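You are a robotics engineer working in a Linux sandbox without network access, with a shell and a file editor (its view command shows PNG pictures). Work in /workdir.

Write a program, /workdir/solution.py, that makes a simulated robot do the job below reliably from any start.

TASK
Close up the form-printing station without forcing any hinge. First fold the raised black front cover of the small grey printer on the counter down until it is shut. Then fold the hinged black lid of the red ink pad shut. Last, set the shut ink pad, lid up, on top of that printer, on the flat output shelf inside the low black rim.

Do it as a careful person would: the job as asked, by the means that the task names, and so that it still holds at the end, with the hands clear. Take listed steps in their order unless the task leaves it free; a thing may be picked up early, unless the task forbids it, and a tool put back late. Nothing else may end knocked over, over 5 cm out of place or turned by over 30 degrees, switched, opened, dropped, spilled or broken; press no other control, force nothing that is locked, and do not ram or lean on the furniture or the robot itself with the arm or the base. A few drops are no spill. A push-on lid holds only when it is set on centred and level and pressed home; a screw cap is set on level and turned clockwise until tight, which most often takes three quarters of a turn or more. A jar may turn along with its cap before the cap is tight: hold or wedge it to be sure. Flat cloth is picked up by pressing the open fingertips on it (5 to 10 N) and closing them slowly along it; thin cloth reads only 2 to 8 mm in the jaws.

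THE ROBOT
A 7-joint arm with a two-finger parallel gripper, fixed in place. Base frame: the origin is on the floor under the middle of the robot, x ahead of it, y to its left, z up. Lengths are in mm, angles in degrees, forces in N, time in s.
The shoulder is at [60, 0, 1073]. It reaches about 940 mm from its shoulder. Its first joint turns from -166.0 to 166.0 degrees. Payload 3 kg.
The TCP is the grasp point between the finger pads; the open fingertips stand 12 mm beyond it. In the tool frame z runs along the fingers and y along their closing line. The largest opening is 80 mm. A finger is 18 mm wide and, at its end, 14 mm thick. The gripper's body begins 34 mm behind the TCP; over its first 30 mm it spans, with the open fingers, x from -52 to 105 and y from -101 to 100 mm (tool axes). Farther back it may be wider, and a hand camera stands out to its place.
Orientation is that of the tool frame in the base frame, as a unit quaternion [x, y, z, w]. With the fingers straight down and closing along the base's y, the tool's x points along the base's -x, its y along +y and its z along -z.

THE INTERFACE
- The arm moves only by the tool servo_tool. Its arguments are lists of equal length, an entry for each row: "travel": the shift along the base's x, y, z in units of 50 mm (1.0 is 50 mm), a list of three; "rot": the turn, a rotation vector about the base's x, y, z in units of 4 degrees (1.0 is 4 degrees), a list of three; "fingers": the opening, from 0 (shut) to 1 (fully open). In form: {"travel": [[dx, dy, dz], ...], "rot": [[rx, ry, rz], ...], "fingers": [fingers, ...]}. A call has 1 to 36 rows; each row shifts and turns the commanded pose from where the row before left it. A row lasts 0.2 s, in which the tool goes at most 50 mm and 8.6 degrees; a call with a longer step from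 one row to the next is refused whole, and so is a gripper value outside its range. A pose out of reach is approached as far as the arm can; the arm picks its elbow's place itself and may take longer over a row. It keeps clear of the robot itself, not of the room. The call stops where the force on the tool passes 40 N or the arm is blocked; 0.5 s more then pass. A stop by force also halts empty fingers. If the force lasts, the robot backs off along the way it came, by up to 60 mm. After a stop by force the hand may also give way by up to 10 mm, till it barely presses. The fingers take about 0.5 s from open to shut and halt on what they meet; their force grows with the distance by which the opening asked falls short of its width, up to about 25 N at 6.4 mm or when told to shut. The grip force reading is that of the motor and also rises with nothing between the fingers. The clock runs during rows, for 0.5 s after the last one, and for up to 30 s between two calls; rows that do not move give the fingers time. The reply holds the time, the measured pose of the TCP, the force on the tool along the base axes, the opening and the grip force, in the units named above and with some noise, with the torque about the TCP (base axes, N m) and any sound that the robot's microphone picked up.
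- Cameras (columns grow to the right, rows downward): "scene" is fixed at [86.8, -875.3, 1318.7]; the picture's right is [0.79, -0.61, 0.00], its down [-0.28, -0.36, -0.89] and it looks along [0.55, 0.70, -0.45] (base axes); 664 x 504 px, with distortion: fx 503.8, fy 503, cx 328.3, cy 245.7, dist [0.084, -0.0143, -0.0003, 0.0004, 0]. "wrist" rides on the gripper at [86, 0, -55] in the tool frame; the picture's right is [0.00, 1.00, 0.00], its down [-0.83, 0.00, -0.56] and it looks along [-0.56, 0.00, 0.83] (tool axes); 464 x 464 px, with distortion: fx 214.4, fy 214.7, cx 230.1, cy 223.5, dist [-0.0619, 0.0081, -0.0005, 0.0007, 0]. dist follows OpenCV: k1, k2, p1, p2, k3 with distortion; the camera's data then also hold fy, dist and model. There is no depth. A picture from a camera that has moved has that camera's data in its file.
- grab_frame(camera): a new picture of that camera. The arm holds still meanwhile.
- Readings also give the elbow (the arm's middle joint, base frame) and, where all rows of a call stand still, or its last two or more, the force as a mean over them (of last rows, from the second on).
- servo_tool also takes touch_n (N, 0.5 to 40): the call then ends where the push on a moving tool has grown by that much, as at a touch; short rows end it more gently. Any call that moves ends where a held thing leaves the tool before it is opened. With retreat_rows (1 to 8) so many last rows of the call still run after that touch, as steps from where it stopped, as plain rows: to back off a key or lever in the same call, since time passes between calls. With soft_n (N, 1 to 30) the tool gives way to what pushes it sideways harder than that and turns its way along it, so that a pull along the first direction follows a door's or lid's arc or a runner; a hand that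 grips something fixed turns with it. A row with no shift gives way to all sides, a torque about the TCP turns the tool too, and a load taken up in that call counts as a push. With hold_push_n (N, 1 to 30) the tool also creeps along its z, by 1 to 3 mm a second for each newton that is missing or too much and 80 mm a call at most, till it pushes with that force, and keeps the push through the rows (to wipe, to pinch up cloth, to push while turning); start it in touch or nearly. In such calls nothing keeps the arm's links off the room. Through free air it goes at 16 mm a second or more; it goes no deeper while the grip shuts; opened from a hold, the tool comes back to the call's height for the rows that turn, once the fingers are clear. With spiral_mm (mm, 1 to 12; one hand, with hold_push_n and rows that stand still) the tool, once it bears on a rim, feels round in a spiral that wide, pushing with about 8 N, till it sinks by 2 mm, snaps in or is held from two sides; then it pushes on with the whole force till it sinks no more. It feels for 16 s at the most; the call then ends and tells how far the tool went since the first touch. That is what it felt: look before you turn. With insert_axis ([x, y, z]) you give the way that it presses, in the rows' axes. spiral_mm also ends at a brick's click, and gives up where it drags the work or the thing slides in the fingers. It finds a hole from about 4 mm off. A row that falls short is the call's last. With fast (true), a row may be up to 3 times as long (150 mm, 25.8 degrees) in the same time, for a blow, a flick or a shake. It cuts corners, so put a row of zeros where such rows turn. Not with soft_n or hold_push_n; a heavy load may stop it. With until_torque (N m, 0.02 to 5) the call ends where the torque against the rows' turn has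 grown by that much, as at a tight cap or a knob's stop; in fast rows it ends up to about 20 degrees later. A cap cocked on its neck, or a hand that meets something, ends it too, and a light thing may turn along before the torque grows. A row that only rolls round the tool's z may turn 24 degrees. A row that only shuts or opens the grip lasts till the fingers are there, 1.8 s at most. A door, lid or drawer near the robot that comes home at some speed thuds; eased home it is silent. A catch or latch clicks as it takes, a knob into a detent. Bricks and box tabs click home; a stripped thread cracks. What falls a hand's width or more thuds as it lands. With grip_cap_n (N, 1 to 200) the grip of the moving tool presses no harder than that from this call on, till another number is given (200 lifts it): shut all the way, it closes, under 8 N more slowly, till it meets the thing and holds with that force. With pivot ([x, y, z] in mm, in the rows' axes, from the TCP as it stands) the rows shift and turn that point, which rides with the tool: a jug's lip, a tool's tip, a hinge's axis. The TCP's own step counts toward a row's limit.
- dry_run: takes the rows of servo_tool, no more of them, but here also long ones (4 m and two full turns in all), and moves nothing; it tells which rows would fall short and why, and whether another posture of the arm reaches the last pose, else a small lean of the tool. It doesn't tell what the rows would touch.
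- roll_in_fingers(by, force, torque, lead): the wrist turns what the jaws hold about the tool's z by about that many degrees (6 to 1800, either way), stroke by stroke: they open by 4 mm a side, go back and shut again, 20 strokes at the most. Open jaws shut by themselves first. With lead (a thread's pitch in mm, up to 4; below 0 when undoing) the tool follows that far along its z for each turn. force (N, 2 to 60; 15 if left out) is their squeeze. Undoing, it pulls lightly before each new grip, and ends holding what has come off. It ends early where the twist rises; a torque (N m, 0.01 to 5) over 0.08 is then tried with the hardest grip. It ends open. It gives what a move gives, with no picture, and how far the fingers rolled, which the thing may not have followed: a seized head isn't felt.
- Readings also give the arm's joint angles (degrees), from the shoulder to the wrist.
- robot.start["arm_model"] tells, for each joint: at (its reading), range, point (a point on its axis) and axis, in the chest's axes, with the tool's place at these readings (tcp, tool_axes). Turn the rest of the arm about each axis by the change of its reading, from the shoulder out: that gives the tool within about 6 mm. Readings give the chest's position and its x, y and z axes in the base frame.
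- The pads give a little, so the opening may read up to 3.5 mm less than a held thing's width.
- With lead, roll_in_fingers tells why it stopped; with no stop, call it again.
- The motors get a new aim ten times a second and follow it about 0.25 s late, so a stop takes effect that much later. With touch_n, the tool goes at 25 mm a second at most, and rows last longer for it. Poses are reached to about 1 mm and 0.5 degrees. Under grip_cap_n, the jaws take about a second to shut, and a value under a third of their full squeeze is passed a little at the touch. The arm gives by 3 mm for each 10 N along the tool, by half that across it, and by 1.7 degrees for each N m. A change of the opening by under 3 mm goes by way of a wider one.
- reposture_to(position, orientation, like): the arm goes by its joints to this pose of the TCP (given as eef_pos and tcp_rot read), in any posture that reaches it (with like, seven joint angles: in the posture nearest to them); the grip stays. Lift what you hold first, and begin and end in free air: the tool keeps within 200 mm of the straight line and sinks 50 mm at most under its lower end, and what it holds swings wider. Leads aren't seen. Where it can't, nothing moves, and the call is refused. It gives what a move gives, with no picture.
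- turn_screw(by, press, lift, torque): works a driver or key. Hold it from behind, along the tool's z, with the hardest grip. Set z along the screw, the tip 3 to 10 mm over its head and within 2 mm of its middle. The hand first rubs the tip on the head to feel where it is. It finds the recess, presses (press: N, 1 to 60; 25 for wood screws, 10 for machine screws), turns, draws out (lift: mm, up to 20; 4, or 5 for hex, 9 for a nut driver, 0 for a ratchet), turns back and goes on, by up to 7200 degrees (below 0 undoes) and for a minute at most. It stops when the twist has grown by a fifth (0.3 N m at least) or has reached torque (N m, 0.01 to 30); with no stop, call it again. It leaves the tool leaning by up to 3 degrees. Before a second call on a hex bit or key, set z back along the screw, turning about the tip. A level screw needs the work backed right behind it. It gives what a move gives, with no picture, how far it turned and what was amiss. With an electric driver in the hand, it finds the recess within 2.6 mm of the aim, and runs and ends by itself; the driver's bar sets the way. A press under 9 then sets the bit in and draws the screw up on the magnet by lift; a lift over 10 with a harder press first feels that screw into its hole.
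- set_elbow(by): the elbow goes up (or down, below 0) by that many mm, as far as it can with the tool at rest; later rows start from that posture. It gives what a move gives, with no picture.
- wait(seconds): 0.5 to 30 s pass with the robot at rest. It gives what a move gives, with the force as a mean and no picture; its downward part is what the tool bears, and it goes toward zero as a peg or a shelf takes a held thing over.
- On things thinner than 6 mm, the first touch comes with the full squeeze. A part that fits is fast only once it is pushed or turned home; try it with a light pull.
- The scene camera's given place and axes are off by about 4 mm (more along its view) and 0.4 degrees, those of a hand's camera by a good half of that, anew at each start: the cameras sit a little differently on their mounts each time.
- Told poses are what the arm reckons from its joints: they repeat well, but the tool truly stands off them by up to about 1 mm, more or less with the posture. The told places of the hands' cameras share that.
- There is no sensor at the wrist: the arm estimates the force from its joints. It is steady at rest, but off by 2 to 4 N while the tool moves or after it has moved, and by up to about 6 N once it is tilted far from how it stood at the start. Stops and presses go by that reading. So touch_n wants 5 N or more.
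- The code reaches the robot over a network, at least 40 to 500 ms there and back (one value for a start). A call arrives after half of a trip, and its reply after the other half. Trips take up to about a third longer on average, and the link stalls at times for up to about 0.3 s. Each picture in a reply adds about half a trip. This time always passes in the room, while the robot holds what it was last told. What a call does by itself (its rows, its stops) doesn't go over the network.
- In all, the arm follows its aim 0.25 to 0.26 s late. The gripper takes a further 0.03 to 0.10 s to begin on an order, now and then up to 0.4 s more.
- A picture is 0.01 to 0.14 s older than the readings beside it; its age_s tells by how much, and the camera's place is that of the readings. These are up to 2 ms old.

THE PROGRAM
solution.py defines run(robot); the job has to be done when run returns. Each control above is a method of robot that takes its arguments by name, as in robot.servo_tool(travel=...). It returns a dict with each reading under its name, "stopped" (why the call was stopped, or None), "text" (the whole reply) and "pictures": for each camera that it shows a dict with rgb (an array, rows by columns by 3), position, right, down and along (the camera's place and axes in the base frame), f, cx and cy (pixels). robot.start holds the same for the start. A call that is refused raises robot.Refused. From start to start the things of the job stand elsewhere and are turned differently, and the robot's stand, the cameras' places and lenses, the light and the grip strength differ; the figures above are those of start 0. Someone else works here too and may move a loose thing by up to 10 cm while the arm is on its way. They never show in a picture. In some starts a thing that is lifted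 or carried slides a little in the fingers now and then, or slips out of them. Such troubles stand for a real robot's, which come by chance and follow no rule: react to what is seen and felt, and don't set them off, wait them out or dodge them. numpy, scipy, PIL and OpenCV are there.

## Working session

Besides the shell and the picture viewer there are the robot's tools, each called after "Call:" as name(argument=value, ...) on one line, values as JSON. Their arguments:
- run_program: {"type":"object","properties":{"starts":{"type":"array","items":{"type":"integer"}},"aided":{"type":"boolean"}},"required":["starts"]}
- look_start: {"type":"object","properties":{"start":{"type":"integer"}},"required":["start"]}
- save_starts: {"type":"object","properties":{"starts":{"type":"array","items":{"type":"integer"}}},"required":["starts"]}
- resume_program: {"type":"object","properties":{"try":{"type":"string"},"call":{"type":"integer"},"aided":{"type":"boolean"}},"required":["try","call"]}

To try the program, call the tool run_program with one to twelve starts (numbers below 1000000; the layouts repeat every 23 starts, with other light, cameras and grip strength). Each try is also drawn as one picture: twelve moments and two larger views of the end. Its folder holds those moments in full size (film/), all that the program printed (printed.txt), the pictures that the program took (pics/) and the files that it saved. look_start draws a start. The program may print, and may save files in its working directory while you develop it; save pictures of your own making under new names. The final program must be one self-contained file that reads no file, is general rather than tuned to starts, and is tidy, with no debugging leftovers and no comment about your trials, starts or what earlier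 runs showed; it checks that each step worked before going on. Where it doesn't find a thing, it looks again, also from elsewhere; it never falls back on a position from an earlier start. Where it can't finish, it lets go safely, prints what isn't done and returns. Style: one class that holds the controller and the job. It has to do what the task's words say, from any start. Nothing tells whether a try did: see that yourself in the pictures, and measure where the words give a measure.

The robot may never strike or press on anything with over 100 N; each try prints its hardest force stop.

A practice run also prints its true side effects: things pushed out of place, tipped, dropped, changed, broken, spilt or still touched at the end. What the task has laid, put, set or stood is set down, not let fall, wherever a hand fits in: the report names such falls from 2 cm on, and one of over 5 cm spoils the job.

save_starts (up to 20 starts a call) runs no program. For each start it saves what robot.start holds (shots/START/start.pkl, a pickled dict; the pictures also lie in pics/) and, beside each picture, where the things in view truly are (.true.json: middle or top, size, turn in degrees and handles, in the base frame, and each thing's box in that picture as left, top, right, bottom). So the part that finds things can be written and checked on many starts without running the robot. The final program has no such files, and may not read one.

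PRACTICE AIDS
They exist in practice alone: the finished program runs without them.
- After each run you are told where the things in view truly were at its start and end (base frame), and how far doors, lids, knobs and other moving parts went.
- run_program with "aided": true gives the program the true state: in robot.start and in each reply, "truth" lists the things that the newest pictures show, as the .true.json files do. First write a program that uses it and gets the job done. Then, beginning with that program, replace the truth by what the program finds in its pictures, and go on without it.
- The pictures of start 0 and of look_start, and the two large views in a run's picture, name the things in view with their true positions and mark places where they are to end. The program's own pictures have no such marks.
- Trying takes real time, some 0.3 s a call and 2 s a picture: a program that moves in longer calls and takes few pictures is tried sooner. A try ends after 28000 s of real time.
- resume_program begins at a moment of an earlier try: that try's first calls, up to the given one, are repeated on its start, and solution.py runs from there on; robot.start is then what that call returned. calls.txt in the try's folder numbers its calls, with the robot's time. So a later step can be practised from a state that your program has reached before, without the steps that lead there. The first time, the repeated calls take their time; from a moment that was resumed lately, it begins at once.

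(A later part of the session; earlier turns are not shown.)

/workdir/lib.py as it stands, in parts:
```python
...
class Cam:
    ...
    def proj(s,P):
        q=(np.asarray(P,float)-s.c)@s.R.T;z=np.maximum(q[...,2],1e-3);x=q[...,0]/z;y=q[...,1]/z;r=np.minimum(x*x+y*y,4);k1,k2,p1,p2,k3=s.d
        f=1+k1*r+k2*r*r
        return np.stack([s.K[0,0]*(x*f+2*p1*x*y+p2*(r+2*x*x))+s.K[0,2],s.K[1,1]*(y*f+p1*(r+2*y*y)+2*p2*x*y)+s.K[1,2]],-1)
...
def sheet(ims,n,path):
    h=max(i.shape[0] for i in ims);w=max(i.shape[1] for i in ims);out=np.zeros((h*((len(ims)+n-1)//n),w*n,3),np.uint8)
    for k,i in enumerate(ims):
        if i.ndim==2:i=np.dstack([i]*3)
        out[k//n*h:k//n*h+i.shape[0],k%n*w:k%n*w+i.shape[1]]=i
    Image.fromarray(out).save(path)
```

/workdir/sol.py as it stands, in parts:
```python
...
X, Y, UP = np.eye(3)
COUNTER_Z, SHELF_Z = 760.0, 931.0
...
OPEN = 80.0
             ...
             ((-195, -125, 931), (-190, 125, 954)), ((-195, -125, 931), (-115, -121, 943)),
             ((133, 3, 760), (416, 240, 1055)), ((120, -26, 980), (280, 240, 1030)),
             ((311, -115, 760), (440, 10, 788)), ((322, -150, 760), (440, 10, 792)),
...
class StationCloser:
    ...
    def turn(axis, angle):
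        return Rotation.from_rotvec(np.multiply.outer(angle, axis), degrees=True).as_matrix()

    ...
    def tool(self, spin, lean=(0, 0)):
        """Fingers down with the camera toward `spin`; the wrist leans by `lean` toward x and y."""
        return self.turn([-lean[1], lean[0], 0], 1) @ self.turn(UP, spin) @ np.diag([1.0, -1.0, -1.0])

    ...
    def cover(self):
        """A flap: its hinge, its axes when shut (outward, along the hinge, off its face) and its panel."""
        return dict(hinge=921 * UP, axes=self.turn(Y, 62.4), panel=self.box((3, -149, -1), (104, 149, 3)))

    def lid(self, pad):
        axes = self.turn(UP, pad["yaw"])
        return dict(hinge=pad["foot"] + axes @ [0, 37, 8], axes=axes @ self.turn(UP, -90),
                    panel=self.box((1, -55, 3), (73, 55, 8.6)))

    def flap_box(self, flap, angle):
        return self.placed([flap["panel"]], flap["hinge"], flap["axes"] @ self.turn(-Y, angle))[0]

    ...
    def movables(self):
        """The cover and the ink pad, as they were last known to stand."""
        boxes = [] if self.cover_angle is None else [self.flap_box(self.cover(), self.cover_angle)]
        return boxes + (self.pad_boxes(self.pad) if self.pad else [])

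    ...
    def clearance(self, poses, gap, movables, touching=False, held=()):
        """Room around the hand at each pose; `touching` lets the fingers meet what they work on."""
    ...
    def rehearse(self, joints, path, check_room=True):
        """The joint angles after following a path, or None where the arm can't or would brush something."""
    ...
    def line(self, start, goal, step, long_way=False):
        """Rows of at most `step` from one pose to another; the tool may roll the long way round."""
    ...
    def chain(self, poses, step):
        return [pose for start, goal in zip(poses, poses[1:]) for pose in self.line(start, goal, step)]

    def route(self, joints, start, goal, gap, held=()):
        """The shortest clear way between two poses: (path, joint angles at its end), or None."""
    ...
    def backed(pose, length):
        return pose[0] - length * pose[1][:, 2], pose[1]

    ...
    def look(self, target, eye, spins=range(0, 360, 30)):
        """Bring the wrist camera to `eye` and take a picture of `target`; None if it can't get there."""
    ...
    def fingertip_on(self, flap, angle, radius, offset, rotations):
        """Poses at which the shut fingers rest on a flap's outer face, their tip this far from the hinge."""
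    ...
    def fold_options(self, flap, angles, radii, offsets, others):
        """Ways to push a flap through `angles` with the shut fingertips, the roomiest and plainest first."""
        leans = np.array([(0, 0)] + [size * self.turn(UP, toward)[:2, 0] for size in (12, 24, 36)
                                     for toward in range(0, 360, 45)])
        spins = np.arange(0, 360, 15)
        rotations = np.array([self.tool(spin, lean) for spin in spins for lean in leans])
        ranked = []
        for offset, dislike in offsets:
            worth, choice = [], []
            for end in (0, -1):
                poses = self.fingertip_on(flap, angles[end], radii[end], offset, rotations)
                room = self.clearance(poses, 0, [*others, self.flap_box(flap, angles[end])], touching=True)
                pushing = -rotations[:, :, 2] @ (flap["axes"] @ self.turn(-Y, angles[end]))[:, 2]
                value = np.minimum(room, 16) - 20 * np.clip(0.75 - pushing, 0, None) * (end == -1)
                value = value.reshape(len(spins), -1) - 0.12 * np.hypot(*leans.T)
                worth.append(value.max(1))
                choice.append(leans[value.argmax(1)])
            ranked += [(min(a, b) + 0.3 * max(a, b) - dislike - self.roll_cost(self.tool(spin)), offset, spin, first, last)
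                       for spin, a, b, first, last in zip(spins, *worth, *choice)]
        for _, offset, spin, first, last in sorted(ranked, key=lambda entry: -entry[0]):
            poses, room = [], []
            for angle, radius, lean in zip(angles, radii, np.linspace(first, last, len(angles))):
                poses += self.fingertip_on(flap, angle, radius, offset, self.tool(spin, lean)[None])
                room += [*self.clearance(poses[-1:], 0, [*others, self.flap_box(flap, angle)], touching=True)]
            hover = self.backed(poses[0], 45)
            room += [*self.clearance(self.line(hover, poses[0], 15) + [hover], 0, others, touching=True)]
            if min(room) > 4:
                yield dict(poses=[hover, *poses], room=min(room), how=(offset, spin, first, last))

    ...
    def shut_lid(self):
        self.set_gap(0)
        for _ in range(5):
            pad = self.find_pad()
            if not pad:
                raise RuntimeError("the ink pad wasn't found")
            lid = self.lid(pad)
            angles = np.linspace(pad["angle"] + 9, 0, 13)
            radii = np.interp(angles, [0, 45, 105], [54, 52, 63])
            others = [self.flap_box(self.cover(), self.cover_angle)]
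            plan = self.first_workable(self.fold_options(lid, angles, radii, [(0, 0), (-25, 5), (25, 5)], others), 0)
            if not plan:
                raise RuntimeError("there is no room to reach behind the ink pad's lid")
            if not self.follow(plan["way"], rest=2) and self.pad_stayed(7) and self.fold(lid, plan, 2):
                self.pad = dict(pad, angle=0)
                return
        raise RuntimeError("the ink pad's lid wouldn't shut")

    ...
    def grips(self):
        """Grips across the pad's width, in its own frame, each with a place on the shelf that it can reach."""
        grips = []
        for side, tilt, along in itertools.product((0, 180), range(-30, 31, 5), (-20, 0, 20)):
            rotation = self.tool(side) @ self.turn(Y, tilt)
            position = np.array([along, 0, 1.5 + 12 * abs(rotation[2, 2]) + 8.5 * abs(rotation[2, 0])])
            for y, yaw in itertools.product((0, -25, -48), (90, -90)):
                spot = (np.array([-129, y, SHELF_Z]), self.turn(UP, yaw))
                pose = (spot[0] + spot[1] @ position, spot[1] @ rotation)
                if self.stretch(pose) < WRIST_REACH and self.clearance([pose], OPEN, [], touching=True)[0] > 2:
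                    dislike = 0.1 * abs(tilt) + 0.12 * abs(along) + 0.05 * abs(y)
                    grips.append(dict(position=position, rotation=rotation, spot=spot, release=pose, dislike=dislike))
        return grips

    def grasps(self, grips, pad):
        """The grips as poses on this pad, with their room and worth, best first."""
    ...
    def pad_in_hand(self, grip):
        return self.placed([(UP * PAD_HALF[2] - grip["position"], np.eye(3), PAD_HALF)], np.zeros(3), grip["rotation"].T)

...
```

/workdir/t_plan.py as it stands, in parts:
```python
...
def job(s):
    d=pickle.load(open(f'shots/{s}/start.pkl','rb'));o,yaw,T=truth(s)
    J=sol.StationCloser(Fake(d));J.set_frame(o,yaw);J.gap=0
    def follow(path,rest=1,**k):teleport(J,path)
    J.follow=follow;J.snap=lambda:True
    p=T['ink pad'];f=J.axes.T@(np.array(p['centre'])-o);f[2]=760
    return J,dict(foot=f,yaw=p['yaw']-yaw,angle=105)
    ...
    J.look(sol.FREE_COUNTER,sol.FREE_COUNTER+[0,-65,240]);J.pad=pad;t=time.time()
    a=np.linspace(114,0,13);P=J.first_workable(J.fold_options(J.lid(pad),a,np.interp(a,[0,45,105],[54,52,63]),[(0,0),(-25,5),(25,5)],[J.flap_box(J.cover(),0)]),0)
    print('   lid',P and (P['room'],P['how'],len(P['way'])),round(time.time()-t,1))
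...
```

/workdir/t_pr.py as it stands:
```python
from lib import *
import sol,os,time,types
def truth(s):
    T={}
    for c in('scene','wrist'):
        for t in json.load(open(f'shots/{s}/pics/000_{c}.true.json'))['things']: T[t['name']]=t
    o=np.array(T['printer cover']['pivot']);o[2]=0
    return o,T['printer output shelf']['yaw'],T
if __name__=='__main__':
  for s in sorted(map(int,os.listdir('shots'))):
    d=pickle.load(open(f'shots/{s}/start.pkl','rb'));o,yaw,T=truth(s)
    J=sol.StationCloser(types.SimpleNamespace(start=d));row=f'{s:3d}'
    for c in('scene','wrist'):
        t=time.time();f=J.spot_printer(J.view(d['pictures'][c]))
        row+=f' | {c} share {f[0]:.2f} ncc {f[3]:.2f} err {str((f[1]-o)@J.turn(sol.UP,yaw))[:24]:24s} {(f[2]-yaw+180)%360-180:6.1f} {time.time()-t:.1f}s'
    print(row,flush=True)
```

```bash
cd /workdir && export OMP_NUM_THREADS=1 OPENBLAS_NUM_THREADS=1 && python - <<'E'
import re
s=open('sol.py').read()
s=s.replace("spot = (np.array([-129, y, SHELF_Z])","spot = (np.array([-127, y, SHELF_Z])").replace("touching=True)[0] > 2:","touching=True)[0] > 1:")
s=s.replace("for size in (12, 24, 36)","for size in (12, 24, 35, 45)")
s=s.replace('np.linspace(pad["angle"] + 9, 0, 13)','np.linspace(pad["angle"] + 5, 0, 13)').replace("[54, 52, 63]","[54, 54, 65]").replace("[(0, 0), (-25, 5), (25, 5)]","[(0, 0), (-30, 4), (30, 4)]")
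s=s.replace("((133, 3, 760), (416, 240, 1055))","((133, 6, 760), (416, 240, 1055)), ((280, 0, 890), (416, 240, 1055))")
open('sol.py','w').write(s)
t=open('t_plan.py').read()
t=t.replace("np.linspace(114,0,13)","np.linspace(110,0,13)").replace("[54,52,63]","[54,54,65]").replace("[(0,0),(-25,5),(25,5)]","[(0,0),(-30,4),(30,4)]")
open('t_plan.py','w').write(t)
E
(python t_plan.py 0 1 2 3 4 5 6 7 8 9 10 11 > a.txt 2>&1 &  python t_plan.py 12 13 14 15 16 17 18 19 20 21 22 > b.txt 2>&1; wait); cat a.txt b.txt
```

```text
0 [216.4 -79.2 760. ] -46.0 survey True
   cover 15.993716 (-110, np.int64(255), array([0., 0.]), array([35.,  0.])) 8 0.5
   lid (np.float32(6.062604), (30, np.int64(255), array([ -0., -24.]), array([ 8.5, -8.5])), 22) 1.2
   grasp 294 (np.float32(7.9), array([ 0. ,  0. , 15.7]), [-0.34, 0.0, -0.94], array([-127.,    0.,  931.]), 28) 1.2
1 [ 226. -109.  760.] 10.0 survey True
   cover 15.993716 (-110, np.int64(255), array([0., 0.]), array([35.,  0.])) 8 0.5
   lid (np.float32(4.567131), (-30, np.int64(270), array([ -0., -24.]), array([12.,  0.])), 24) 1.1
   grasp 20 None 0.8
   slid [ 232. -112.  760.] 1.0
   grasp None 18.027603
2 [201. -87. 760.] -67.0 survey True
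   cover 15.993716 (-110, np.int64(255), array([0., 0.]), array([35.,  0.])) 8 0.4
   lid (np.float32(16.740309), (30, np.int64(255), array([ -0., -12.]), array([12.,  0.])), 20) 1.1
   grasp 8 None 0.0
   slid [ 202. -112.  760.] 0.2
   grasp (np.float32(7.4), array([20.,  0., 16.]), [-0.42, 0.0, -0.91], array([-127.,  -48.,  931.]), 25) 7.442067
3 [230.5 -90.5 760. ] 168.0 survey True
   cover 15.993716 (-110, np.int64(255), array([0., 0.]), array([35.,  0.])) 8 0.4
   lid (np.float32(16.056), (0, np.int64(135), array([0., 0.]), array([ -0., -24.])), 54) 1.1
   grasp 76 None 0.1
   slid [ 220. -112.  760.] 0.8
   grasp None 18.576612
4 [ 202.9 -105.4  760. ] -66.0 survey True
   cover 15.993716 (-110, np.int64(255), array([0., 0.]), array([35.,  0.])) 8 0.4
   lid (np.float32(15.008865), (0, np.int64(255), array([ -0., -12.]), array([12.,  0.])), 22) 1.3
   grasp 166 (np.float32(6.7), array([20.,  0., 16.]), [-0.42, 0.0, -0.91], array([-127.,    0.,  931.]), 25) 0.3
5 [ 227.  -125.2  760. ] 174.0 survey True
   cover 15.993716 (-110, np.int64(255), array([0., 0.]), array([35.,  0.])) 8 0.4
   lid (np.float32(12.903473), (0, np.int64(225), array([0., 0.]), array([0., 0.])), 16) 1.3
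   grasp 56 (np.float32(21.7), array([ 0. ,  0. , 15.7]), [0.34, 0.0, -0.94], array([-127.,  -48.,  931.]), 9) 0.8
6 [ 253. -122.  760.] -93.0 survey True
   cover 15.993716 (-110, np.int64(255), array([0., 0.]), array([35.,  0.])) 8 0.6
   lid (np.float32(12.407366), (30, np.int64(180), array([24.,  0.]), array([0., 0.])), 9) 1.2
   grasp 174 None 0.2
   slid [ 232. -128.  760.] 1.8
   grasp (np.float32(8.7), array([ 0. ,  0. , 15.7]), [-0.34, 0.0, -0.94], array([-127.,    0.,  931.]), 22) 9.091705
7 [229.1 -77.8 760. ] -56.0 survey True
   cover 15.993716 (-110, np.int64(255), array([0., 0.]), array([35.,  0.])) 8 0.4
   lid None 2.5
   grasp 210 (np.float32(5.1), array([-20.,   0.,  16.]), [-0.42, 0.0, -0.91], array([-127.,    0.,  931.]), 26) 0.4
8 [232. -76. 760.] 91.0 survey True
   cover 15.993716 (-110, np.int64(255), array([0., 0.]), array([35.,  0.])) 8 0.6
   lid (np.float32(10.523986), (-30, np.int64(0), array([ -0., -12.]), array([-8.5, -8.5])), 35) 1.2
   grasp 130 None 0.2
   slid [ 232. -128.  760.] 1.4
   grasp (np.float32(5.9), array([ 0.,  0., 16.]), [0.42, 0.0, -0.91], array([-127.,    0.,  931.]), 13) 8.681101
9 [223.4 -97.6 760. ] 116.0 survey True
   cover 15.993716 (-110, np.int64(255), array([0., 0.]), array([35.,  0.])) 8 0.4
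   lid (np.float32(9.902435), (0, np.int64(225), array([-8.5, -8.5]), array([ -0., -12.])), 16) 1.2
   grasp 76 None 0.1
   slid [ 202. -128.  760.] 1.0
   grasp (np.float32(14.6), array([-20. ,   0. ,  14.8]), [0.17, 0.0, -0.98], array([-127.,  -48.,  931.]), 10) 14.624374
10 [220. -88. 760.] 106.0 survey True
   cover 15.993716 (-110, np.int64(255), array([0., 0.]), array([35.,  0.])) 8 0.5
   lid (np.float32(18.369095), (-30, np.int64(180), array([ 8.5, -8.5]), array([ -0., -12.])), 9) 1.4
   grasp 290 None 0.6
   slid [ 202. -128.  760.] 3.8
   grasp (np.float32(11.4), array([-20. ,   0. ,  15.7]), [0.34, -0.0, -0.94], array([-127.,    0.,  931.]), 24) 11.400231
11 [212.1 -94.8 760. ] 167.0 survey True
   cover 15.993716 (-110, np.int64(255), array([0., 0.]), array([35.,  0.])) 8 0.5
   lid (np.float32(16.255894), (0, np.int64(240), array([0., 0.]), array([ -0., -24.])), 18) 1.3
   grasp 76 (np.float32(6.2), array([-20. ,   0. ,  16.1]), [0.5, 0.0, -0.87], array([-127.,    0.,  931.]), 8) 0.4
12 [221. -94. 760.] 1.0 survey True
   cover 15.993716 (-110, np.int64(255), array([0., 0.]), array([35.,  0.])) 8 0.5
   lid None 2.6
   grasp 174 None 0.2
   slid [ 220. -112.  760.] 1.8
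   grasp None 16.019669
13 [ 202. -110.  760.] -79.0 survey True
   cover 15.993716 (-110, np.int64(255), array([0., 0.]), array([35.,  0.])) 8 0.4
   lid (np.float32(19.558586), (0, np.int64(270), array([0., 0.]), array([12.,  0.])), 24) 1.0
   grasp 290 None 0.3
   slid [ 202. -128.  760.] 2.8
   grasp (np.float32(7.8), array([20.,  0., 16.]), [-0.42, 0.0, -0.91], array([-127.,    0.,  931.]), 23) 11.286194
14 [222.7 -87.  760. ] 155.0 survey True
   cover 15.993716 (-110, np.int64(255), array([0., 0.]), array([35.,  0.])) 8 0.4
   lid (np.float32(13.570631), (0, np.int64(135), array([0., 0.]), array([ -0., -24.])), 54) 1.1
   grasp 84 (np.float32(5.6), array([-20. ,   0. ,  15.7]), [0.34, 0.0, -0.94], array([-127.,  -25.,  931.]), 56) 0.4
15 [229.8 -57.3 760. ] 164.0 survey True
   cover 15.993716 (-110, np.int64(255), array([0., 0.]), array([35.,  0.])) 8 0.4
   lid (np.float32(16.894226), (-30, np.int64(255), array([0., 0.]), array([-17., -17.])), 20) 1.2
   grasp 84 None 0.1
   slid [ 220. -112.  760.] 0.9
   grasp (np.float32(18.4), array([ 0. ,  0. , 16.1]), [0.5, 0.0, -0.87], array([-127.,    0.,  931.]), 38) 20.016678
16 [220.6 -90.5 760. ] -172.0 survey True
   cover 15.993716 (-110, np.int64(255), array([0., 0.]), array([35.,  0.])) 8 0.5
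   lid (np.float32(16.657257), (0, np.int64(45), array([0., 0.]), array([ -0., -24.])), 41) 1.3
   grasp 56 None 0.1
   slid [ 232. -112.  760.] 0.6
   grasp None 17.842041
17 [ 198. -126.  760.] -1.0 survey True
   cover 15.993716 (-110, np.int64(255), array([0., 0.]), array([35.,  0.])) 8 0.5
   lid (np.float32(16.883423), (0, np.int64(270), array([ -0., -24.]), array([12.,  0.])), 22) 1.1
   grasp 70 (np.float32(29.9), array([ 0. ,  0. , 15.7]), [-0.34, 0.0, -0.94], array([-127.,  -48.,  931.]), 9) 0.9
18 [212.8 -91.2 760. ] 85.0 survey True
   cover 15.993716 (-110, np.int64(255), array([0., 0.]), array([35.,  0.])) 8 0.4
   lid None 2.5
   grasp 84 None 0.1
   slid [ 232. -128.  760.] 0.9
   grasp (np.float32(7.7), array([ 0.,  0., 16.]), [0.42, 0.0, -0.91], array([-127.,  -25.,  931.]), 47) 8.148515
19 [190.9 -91.9 760. ] -109.0 survey True
   cover 15.993716 (-110, np.int64(255), array([0., 0.]), array([35.,  0.])) 8 0.4
   lid (np.float32(4.712738), (0, np.int64(240), array([0., 0.]), array([ 8.5, -8.5])), 18) 1.2
   grasp 84 None 0.1
   slid [ 238. -104.  760.] 0.9
   grasp (np.float32(8.1), array([ 0. ,  0. , 15.3]), [-0.26, 0.0, -0.97], array([-127.,  -48.,  931.]), 24) 8.134644
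20 [ 214.3 -116.7  760. ] 63.0 survey True
   cover 15.993716 (-110, np.int64(255), array([0., 0.]), array([35.,  0.])) 8 0.5
   lid None 2.8
   grasp 84 None 0.1
   slid [ 244. -120.  760.] 0.9
   grasp (np.float32(9.9), array([-20. ,   0. ,  14.8]), [0.17, 0.0, -0.98], array([-127.,  -48.,  931.]), 44) 9.861328
21 [ 204. -128.  760.] -180.0 survey True
   cover 15.993716 (-110, np.int64(255), array([0., 0.]), array([35.,  0.])) 8 0.5
   lid (np.float32(13.560959), (0, np.int64(180), array([0., 0.]), array([0., 0.])), 10) 1.2
   grasp 76 (np.float32(25.8), array([ 0. ,  0. , 15.3]), [0.26, 0.0, -0.97], array([-127.,  -48.,  931.]), 9) 1.0
22 [ 214. -123.  760.] 160.0 survey True
   cover 15.993716 (-110, np.int64(255), array([0., 0.]), array([35.,  0.])) 8 0.4
   lid (np.float32(11.381061), (0, np.int64(315), array([0., 0.]), array([0., 0.])), 28) 1.3
   grasp 290 (np.float32(18.9), array([ 0. ,  0. , 14.8]), [0.17, 0.0, -0.98], array([-127.,    0.,  931.]), 38) 1.5
```

```bash
cd /workdir && export OMP_NUM_THREADS=1 OPENBLAS_NUM_THREADS=1 && cat > t2.py <<'E'
from t_plan import *
from sol import *
for s in (7,12,18,20):
    J,pad=job(s);J.cover_angle=0
    J.look(sol.FREE_COUNTER,sol.FREE_COUNTER+[0,-65,240]);J.pad=pad
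    a=np.linspace(110,0,13)
    O=list(J.fold_options(J.lid(pad),a,np.interp(a,[0,45,105],[54,54,65]),[(0,0),(-30,4),(30,4)],[J.flap_box(J.cover(),0)]))
    print(s,pad,len(O))
    for o in O[:12]:
        w=J.route(J.joints(),J.pose(),o['poses'][0],0)
        print('  ',o['room'],o['how'],bool(w),w and J.rehearse(w[1],J.chain([o['poses'][0],*o['poses']],25)), [J.rehearse(J.joints(),J.line(J.pose(),o['poses'][0],30,l),c) is not None for l in (0,1) for c in (0,1)],J.clearance([J.pose(),o['poses'][0]],0,J.movables()))
for s,f in ((1,(232,-112)),(3,(220,-112)),(12,(220,-112)),(16,(232,-112))):
    J,pad=job(s);J.cover_angle=0;pad['angle']=0;pad['foot'][:2]=f
    J.look(sol.FREE_COUNTER,sol.FREE_COUNTER+[0,-65,240]);J.pad=pad
    G=J.grips();print(s,pad,J.joints())
    for grasp in [g for g in J.grasps(G,pad) if g['room']>5][:10]:
        hover, pose = grasp["poses"]
        way = J.route(J.joints(), J.pose(), hover, OPEN)
        lifted, above = ((p[0] + 40 * UP, p[1]) for p in (pose, grasp["release"]))
        joints = way and J.rehearse(way[1], J.chain([hover, pose, lifted], 25))
        carry = joints is not None and J.route(joints, lifted, above, OPEN, J.pad_in_hand(grasp))
        print('  ',grasp['room'],grasp['position'],pose[1][:,0].round(1),pose[1][:,2].round(2).tolist(),grasp['spot'][0],bool(way),joints,bool(carry),J.clearance([hover,lifted,above],OPEN,[]),joints is not None and [J.rehearse(joints,J.line(lifted,above,30,l),False) for l in (0,1)])
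E
python t2.py
```

```text
7 {'foot': array([229.1, -77.8, 760. ]), 'yaw': -56.0, 'angle': 105} 0
12 {'foot': array([221., -94., 760.]), 'yaw': 1.0, 'angle': 105} 0
18 {'foot': array([212.8, -91.2, 760. ]), 'yaw': 85.0, 'angle': 105} 0
20 {'foot': array([ 214.3, -116.7,  760. ]), 'yaw': 63.0, 'angle': 105} 0
1 {'foot': array([ 232., -112.,  760.]), 'yaw': 10.0, 'angle': 0} [ 32.1  15.7 -19.7 130.3  63.6  16.2  73.2]
   18.027603 [ 0.   0.  16.1] [0.9 0.2 0.5] [0.49, 0.09, -0.87] [-127.  -48.  931.] True [ 32.9  41.4 -16.  100.4 -25.9  48.  -60.8] False [17.4 16.  20.8] [array([  35.4,   53.9,    5.9,   56.1,  -30.4,   49.4, -126.4]), None]
   16.852324 [-20.    0.   15.7] [0.9 0.2 0.3] [0.34, 0.06, -0.94] [-127.  -48.  931.] True [ 26.9  39.3  -9.6 101.8 -19.8  44.3 -65.9] False [ 8.9 11.  20.8] [array([  33.2,   55.5,   11.5,   50.7,  -25.2,   60.4, -131.7]), None]
   10.025075 [-20.   0.  16.] [0.9 0.2 0.4] [0.42, 0.07, -0.91] [-127.  -48.  931.] True [ 30.5  40.4 -12.5 100.6 -22.9  46.8 -62.6] False [12.9 12.9 20.8] [array([  34.1,   51.8,    8.9,   58.5,  -28.2,   53.1, -127.8]), None]
3 {'foot': array([ 220., -112.,  760.]), 'yaw': 168.0, 'angle': 0} [ 62.7  10.5  -4.3 136.8  62.   11.8  72.5]
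   18.576612 [ 0.   0.  16.1] [-0.8  0.2  0.5] [-0.49, 0.1, -0.87] [-127.    0.  931.] True [ 57.8  32.4  -2.2 115.3  58.4  34.2  62.9] False [20.2 16.3 20.8] [None, array([  77.4,   57.3,   10.3,   50.5,  -33.6,   51.9, -127.5])]
   17.835327 [ 0.  0. 16.] [-0.9  0.2  0.4] [-0.41, 0.09, -0.91] [-127.  -25.  931.] True [ 60.5  32.2  -4.1 115.4  51.6  32.4  69.8] False [15.1 12.9 20.8] [None, array([  74.2,   54. ,   16.9,   55.6,  -35.1,   55.3, -126.8])]
   15.339615 [ 0.   0.  15.3] [-0.9  0.2  0.3] [-0.25, 0.05, -0.97] [-127.  -48.  931.] True [ 66.6  32.6  -8.9 115.1  37.1  31.2  84.6] False [ 7.  10.5 20.8] [None, array([  71.1,   56.6,   25.5,   50.4,  -33.4,   66.7, -130.2])]
   18.576612 [ 0.   0.  16.1] [-0.8  0.2  0.5] [-0.49, 0.1, -0.87] [-127.  -25.  931.] True [ 57.8  32.4  -2.2 115.3  58.4  34.2  62.9] False [20.2 16.3 20.8] [None, array([  77.4,   50.7,   10. ,   62. ,  -35.1,   48. , -123.5])]
   16.581192 [ 0.   0.  15.7] [-0.9  0.2  0.3] [-0.33, 0.07, -0.94] [-127.  -48.  931.] True [ 63.5  32.3  -6.3 115.4  44.4  31.4  77.1] False [ 8.8 11.  20.8] [None, array([  71.4,   52.2,   22.2,   58.7,  -35. ,   59.2, -126.8])]
   17.835327 [ 0.  0. 16.] [-0.9  0.2  0.4] [-0.41, 0.09, -0.91] [-127.  -48.  931.] True [ 60.5  32.2  -4.1 115.4  51.6  32.4  69.8] False [15.1 12.9 20.8] [None, array([  73.6,   48.7,   17. ,   64.9,  -36. ,   52.2, -123.5])]
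   18.576612 [ 0.   0.  16.1] [-0.8  0.2  0.5] [-0.49, 0.1, -0.87] [-127.  -48.  931.] True [ 57.8  32.4  -2.2 115.3  58.4  34.2  62.9] False [20.2 16.3 20.8] [None, array([  78. ,   45.9,    9.5,   69.9,  -36. ,   45.5, -120.4])]
   12.894744 [-20.    0.   15.7] [-0.9  0.2  0.3] [-0.33, 0.07, -0.94] [-127.  -25.  931.] True [ 62.1  31.4  -6.7 116.8  45.   31.6  74.9] False [15.  11.1 20.8] [None, array([  71.8,   52.8,   21.8,   57.4,  -34.6,   59.5, -127.3])]
   18.278244 [-20.    0.   14.8] [-1.   0.2  0.2] [-0.17, 0.04, -0.98] [-127.  -48.  931.] True [ 68.5  32.1 -12.  116.1  30.4  31.6  89.5] False [ 6.9 11.2 20.8] [None, array([  69.8,   55.8,   28.4,   51.6,  -31.5,   70.6, -130.6])]
   18.49694 [-20.    0.   15.3] [-0.9  0.2  0.3] [-0.25, 0.05, -0.97] [-127.  -48.  931.] True [ 65.2  31.7  -9.3 116.6  37.7  31.2  82.2] False [ 7.1 10.5 20.8] [None, array([  69.5,   51.4,   26. ,   59.9,  -33.5,   63.2, -127.4])]
12 {'foot': array([ 220., -112.,  760.]), 'yaw': 1.0, 'angle': 0} [-18.2   8.1  26.9 141.3  57.6  10.3  70.3]
   15.772995 [ 0.   0.  15.3] [1.  0.  0.3] [0.26, 0.0, -0.97] [-127.    0.  931.] True [ -7.   33.2  20.4 114.  -38.7  44.1 -49.9] False [ 7.  10.5 20.8] [array([  16.3,   59.2,   38.9,   51. ,  -44.9,   68.5, -130.6]), None]
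   15.005112 [ 0.   0.  15.3] [-1.  -0.   0.3] [-0.26, -0.0, -0.97] [-127.    0.  931.] True [ -5.9  30.5  14.1 119.6  15.7  30.2  81.7] False [ 7.   9.8 20.8] [None, array([  14.3,   60.9,   44.1,   50.5,  -49.8,   70. , -129.5])]
   15.877228 [ 0.   0.  15.7] [0.9 0.  0.3] [0.34, 0.01, -0.94] [-127.    0.  931.] True [ -2.4  33.4  17.3 112.7 -41.1  47.5 -47. ] False [ 8.8 11.  20.8] [array([  14.9,   55.1,   36.7,   59.1,  -47.2,   61.4, -126.6]), None]
   14.862473 [ 0.   0.  15.7] [-0.9 -0.   0.3] [-0.34, -0.01, -0.94] [-127.    0.  931.] True [ -9.8  31.2  17.3 119.3  21.8  31.1  75.2] False [ 8.6  8.9 20.8] [None, array([  12.4,   57. ,   42.3,   58.7,  -52.4,   63.2, -125.2])]
   15.670624 [ 0.   0.  14.8] [1.  0.  0.2] [0.17, 0.0, -0.98] [-127.  -25.  931.] True [-11.5  33.4  23.7 115.3 -36.   40.9 -53.2] False [ 6.9 11.2 20.8] [array([  14. ,   57.5,   42. ,   54.8,  -43. ,   71.8, -130. ]), None]
   15.155426 [ 0.   0.  14.8] [-1.  -0.   0.2] [-0.17, -0.0, -0.98] [-127.  -25.  931.] True [ -1.9  30.1  10.7 119.6   9.2  30.   88.4] False [ 6.9 11.2 20.8] [None, array([  12.1,   59.2,   46.9,   54.5,  -47.5,   73.3, -128.9])]
   15.982498 [ 0.  0. 16.] [0.9 0.  0.4] [0.42, 0.01, -0.91] [-127.    0.  931.] True [  2.1  33.8  14.1 111.2 -43.1  51.1 -44.5] False [12.1 12.9 20.8] [array([  14.9,   51.9,   33.8,   65.1,  -49.9,   55. , -122.4]), None]
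   14.728622 [ 0.  0. 16.] [-0.9 -0.   0.4] [-0.42, -0.01, -0.91] [-127.    0.  931.] True [-13.2  32.   19.8 118.8  27.9  32.7  68.9] False [ 8.4  8.7 20.8] [None, array([  12.3,   53.5,   38.8,   64.8,  -54.4,   56.8, -121.1])]
   15.772995 [ 0.   0.  15.3] [1.  0.  0.3] [0.26, 0.0, -0.97] [-127.  -25.  931.] True [ -7.   33.2  20.4 114.  -38.7  44.1 -49.9] False [ 7.  10.5 20.8] [array([  12.7,   53.6,   40.1,   62.5,  -45.1,   64.8, -126.5]), None]
   15.005112 [ 0.   0.  15.3] [-1.  -0.   0.3] [-0.26, -0.0, -0.97] [-127.  -25.  931.] True [ -5.9  30.5  14.1 119.6  15.7  30.2  81.7] False [ 7.   9.8 20.8] [None, array([  10.1,   55.6,   45.8,   62.1,  -50.2,   66.8, -125.1])]
16 {'foot': array([ 232., -112.,  760.]), 'yaw': 188.0, 'angle': 0} [ 41.7  15.8   9.  129.4  49.7  14.5  76.5]
   17.570679 [ 0.   0.  16.1] [0.9 0.1 0.5] [0.5, 0.07, -0.87] [-127.  -25.  931.] True [ 56.3  40.7   2.5  98.8 -41.6  51.8 -55.2] False [17.  16.  20.8] [array([  65.6,   55.6,   23.6,   56.5,  -45.5,   50.8, -126.3]), None]
   15.889679 [ 0.   0.  15.7] [0.9 0.1 0.3] [0.34, 0.05, -0.94] [-127.  -48.  931.] True [ 47.4  39.7   9.7 100.6 -37.   47.2 -60.8] False [ 8.8 11.  20.8] [array([  63.6,   57. ,   30.3,   53. ,  -41.4,   61.6, -131.1]), None]
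   16.729172 [ 0.  0. 16.] [0.9 0.1 0.4] [0.42, 0.06, -0.91] [-127.  -48.  931.] True [ 51.8  40.    6.1  99.8 -39.5  49.4 -57.9] False [12.1 12.9 20.8] [array([  63.4,   53.2,   27.4,   60.3,  -43.8,   54.4, -126.9]), None]
   17.570679 [ 0.   0.  16.1] [0.9 0.1 0.5] [0.5, 0.07, -0.87] [-127.  -48.  931.] True [ 56.3  40.7   2.5  98.8 -41.6  51.8 -55.2] False [17.  16.  20.8] [array([  64.4,   50.2,   23.7,   65.8,  -46.7,   48. , -122.4]), None]
   17.073553 [20.   0.  15.7] [0.9 0.1 0.3] [0.34, 0.05, -0.94] [-127.  -25.  931.] True [ 48.9  40.   10.1 100.1 -36.7  48.1 -59.5] False [ 8.8 11.  20.8] [array([  64. ,   57.8,   30.2,   51.3,  -41.2,   62.1, -131.7]), None]
   17.842041 [20.   0.  15.3] [1.  0.1 0.3] [0.26, 0.04, -0.97] [-127.  -48.  931.] True [ 44.5  39.9  13.7 100.9 -34.   46.  -62.6] False [ 7.  10.5 20.8] [array([  61.9,   56. ,   33.5,   54.7,  -39.6,   65.7, -131.6]), None]
   17.073553 [20.   0.  15.7] [0.9 0.1 0.3] [0.34, 0.05, -0.94] [-127.  -48.  931.] True [ 48.9  40.   10.1 100.1 -36.7  48.1 -59.5] False [ 8.8 11.  20.8] [array([  61.5,   52.1,   31. ,   62.2,  -41.8,   58.5, -127.9]), None]
   13.945709 [-20.   0.  16.] [0.9 0.1 0.4] [0.42, 0.06, -0.91] [-127.  -48.  931.] True [ 50.3  39.8   5.6 100.3 -39.8  48.4 -59.1] False [12.1 12.9 20.8] [array([  65.3,   58.5,   27. ,   50.6,  -43. ,   57.5, -130.5]), None]
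   14.787216 [-20.    0.   16.1] [0.9 0.1 0.5] [0.5, 0.07, -0.87] [-127.  -48.  931.] True [ 54.9  40.4   1.9  99.4 -42.1  50.6 -56.3] False [17.  14.8 20.8] [array([  65.4,   54.8,   23.7,   57.8,  -45.7,   50.4, -125.7]), None]
   10.173952 [20.  0. 16.] [0.9 0.1 0.4] [0.42, 0.06, -0.91] [-127.  -25.  931.] True [ 53.3  40.4   6.6  99.1 -39.1  50.5 -56.6] False [12.2 12.9 20.8] [array([  63.7,   53.9,   27.3,   59.1,  -43.6,   54.8, -127.4]), None]
```

```bash
cd /workdir && export OMP_NUM_THREADS=1 OPENBLAS_NUM_THREADS=1 && cat > t2.py <<'E'
from t_plan import *
from sol import *
for s in (7,12,18,20):
    J,pad=job(s);J.cover_angle=0;J.pad=pad
    angles=np.linspace(110,0,13);radii=np.interp(angles,[0,45,105],[54,54,65]);flap=J.lid(pad);others=[J.flap_box(J.cover(),0)]
    leans = np.array([(0, 0)] + [size * J.turn(UP, toward)[:2, 0] for size in (12, 24, 35, 45) for toward in range(0, 360, 45)])
    spins = np.arange(0, 360, 15)
    rotations = np.array([J.tool(spin, lean) for spin in spins for lean in leans])
    print(s,pad)
    for off in (0,-30,30,-45,45):
        R=[]
        for k in (0,2,4,6,12):
            poses=J.fingertip_on(flap,angles[k],radii[k],off,rotations)
            room=J.clearance(poses,0,[*others,J.flap_box(flap,angles[k])],touching=True)
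            if k==0: room=np.minimum(room,J.clearance([J.backed(p,45) for p in poses],0,others,touching=True))
            R.append(room.reshape(len(spins),-1))
        R=np.array(R);b=R.max(2).min(0);i=b.argmax()
        print('  off',off,'spin',spins[i],R[:,i].max(1),leans[R[:,i].argmax(1)].tolist() and leans[R[:,i].argmax(1)].round().astype(int).tolist())
E
python t2.py
```

```text
7 {'foot': array([229.1, -77.8, 760. ]), 'yaw': -56.0, 'angle': 105}
  off 0 spin 255 [-0.6 12.3 19.1 24.6  7.5] [[0, -24], [0, -24], [0, -24], [-17, -17], [8, -8]]
  off -30 spin 270 [-12.9  -0.4  13.2  18.9  14.2] [[0, -45], [0, -45], [0, -35], [0, -24], [8, -8]]
  off 30 spin 270 [ 3.3 22.1 30.4 34.1  9.8] [[17, -17], [8, -8], [8, -8], [8, -8], [0, -12]]
  off -45 spin 270 [-25.3  -8.5   7.9  13.3  13.5] [[0, -45], [0, -35], [0, -45], [0, -35], [17, -17]]
  off 45 spin 45 [ 1.5 16.1 21.4 27.2 25.7] [[0, -24], [0, -24], [-25, -25], [-17, -17], [-8, -8]]
12 {'foot': array([221., -94., 760.]), 'yaw': 1.0, 'angle': 105}
  off 0 spin 270 [-8.9 17.8 26.2 30.2  3.4] [[0, -35], [0, -35], [0, -24], [0, -12], [8, -8]]
  off -30 spin 270 [-8.4 17.9 26.3 30.2 19.6] [[0, -35], [0, -35], [0, -24], [0, -12], [12, 0]]
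  off 30 spin 270 [-9.5 15.7 26.  30.1 21.3] [[0, -35], [0, -35], [0, -24], [0, -12], [-8, -8]]
  off -45 spin 270 [-8.1 18.  26.4 30.2 18.1] [[0, -35], [0, -35], [0, -24], [0, -12], [12, 0]]
  off 45 spin 270 [-9.7 12.5 25.9 30.1 26.6] [[0, -35], [0, -35], [0, -24], [0, -12], [-12, 0]]
18 {'foot': array([212.8, -91.2, 760. ]), 'yaw': 85.0, 'angle': 105}
  off 0 spin 0 [ 5.2 12.2 17.  18.4 19.8] [[-25, -25], [-25, -25], [-25, -25], [-25, -25], [-25, -25]]
  off -30 spin 0 [ 6.8 24.6 29.2 32.  37.2] [[-24, 0], [-17, -17], [-17, -17], [-17, -17], [-17, -17]]
  off 30 spin 30 [ 0.6 10.9  6.3  1.3  6.3] [[-17, -17], [-17, -17], [-25, -25], [-32, -32], [0, -35]]
  off -45 spin 0 [ 5.5 23.3 33.6 37.1 42.1] [[-24, 0], [-17, -17], [-17, -17], [-17, -17], [-8, -8]]
  off 45 spin 30 [-0.3  2.1 -0.6 -1.5 -3.1] [[-25, -25], [-17, -17], [-32, -32], [0, -45], [0, -35]]
20 {'foot': array([ 214.3, -116.7,  760. ]), 'yaw': 63.0, 'angle': 105}
  off 0 spin 15 [ 8.8  7.8 12.7 19.6 33.6] [[-24, 0], [0, -24], [0, -24], [17, -17], [-8, -8]]
  off -30 spin 0 [ 2.2 18.4 26.7 30.8 36.6] [[-24, 0], [-35, 0], [-17, -17], [-8, -8], [-8, -8]]
  off 30 spin 255 [ 3.1 14.6 20.6 25.8 11.9] [[0, -12], [0, -12], [17, -17], [17, -17], [-8, -8]]
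  off -45 spin 150 [-2.4  9.7 26.  33.2 41.1] [[8, -8], [8, 8], [0, -12], [-8, -8], [17, -17]]
  off 45 spin 285 [ 5.6 18.  20.6 25.7 18.5] [[0, -24], [0, -24], [0, -24], [17, -17], [-8, -8]]
```

```bash
cd /workdir && ls v runs/* runs/006_start5/* | head -120
```

```text
runs/006_start5/calls.txt
runs/006_start5/film.png
runs/006_start5/printed.txt
runs/006_start5/solution.py
runs/006_start5/views.pkl

runs/002_start1:
pics

runs/004_start0:
calls.txt
film
film.png
pics
printed.txt
solution.py
views.pkl

runs/005_start0:
calls.txt
film
film.png
pics
printed.txt
solution.py
views.pkl

runs/006_start5:
calls.txt
film
film.png
pics
printed.txt
solution.py
views.pkl

runs/006_start5/film:
00_0s.png
01_7s.png
02_12s.png
03_24s.png
04_30s.png
05_30s.png
06_35s.png
07_43s.png
08_48s.png
09_59s.png
10_64s.png
11_66s.png

runs/006_start5/pics:
000_scene.json
000_scene.png
000_wrist.json
000_wrist.png
002_wrist.json
002_wrist.png
004_wrist.json
004_wrist.png
026_wrist.json
026_wrist.png
029_wrist.json
029_wrist.png
030_scene.json
030_scene.png
041_wrist.json
041_wrist.png
045_wrist.json
045_wrist.png
047_wrist.json
047_wrist.png
050_wrist.json
050_wrist.png
052_wrist.json
052_wrist.png
054_wrist.json
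054_wrist.png
055_scene.json
055_scene.png

v:
a.png
scene0.png
scene1.png
wrist0.png
wrist1.png
```

```bash
cd /workdir && export OMP_NUM_THREADS=1 OPENBLAS_NUM_THREADS=1 && cat > t3.py <<'E'
from t_plan import *
from sol import *
import itertools
def draw(im,c,boxes,sc,col=(0,255,0)):
    for m,a,h in boxes:
        for k in range(3):
            for s1,s2 in itertools.product((-1,1),(-1,1)):
                i,j=(k+1)%3,(k+2)%3
                P=m+s1*h[i]*a[:,i]+s2*h[j]*a[:,j]+np.outer(np.linspace(-1,1,40)*h[k],a[:,k])
                P=P[((P-c.c)@c.R[2]>50)]
                if len(P)<2: continue
                uv=(c.proj(P)+.5)*sc-.5
                cv2.polylines(im,[uv.astype(np.int32)],False,col,1)
if __name__=='__main__':
  ims=[]
  for s in (7,4,17,13):
    J,pad=job(s);c=Cam(J.robot.start['pictures']['scene'],J.axes,J.origin);sc=4
    im=cv2.resize(c.rgb,None,fx=sc,fy=sc,interpolation=cv2.INTER_CUBIC);im=(255*(im/255.)**.7).astype(np.uint8)
    draw(im,c,J.obstacles[:2]+J.obstacles[4:11],sc)
    u,v=(c.proj(np.array([170,-60,850.]))*sc).astype(int);w=480 if s in(7,4) else 400
    im=np.pad(im,((w,w),(w,w),(0,0)))[v:v+2*w,u:u+2*w];ims.append(cv2.resize(im,(800,800)))
  sheet(ims,2,'v/a.png')
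E
python t3.py
```

```text
(no output)
```

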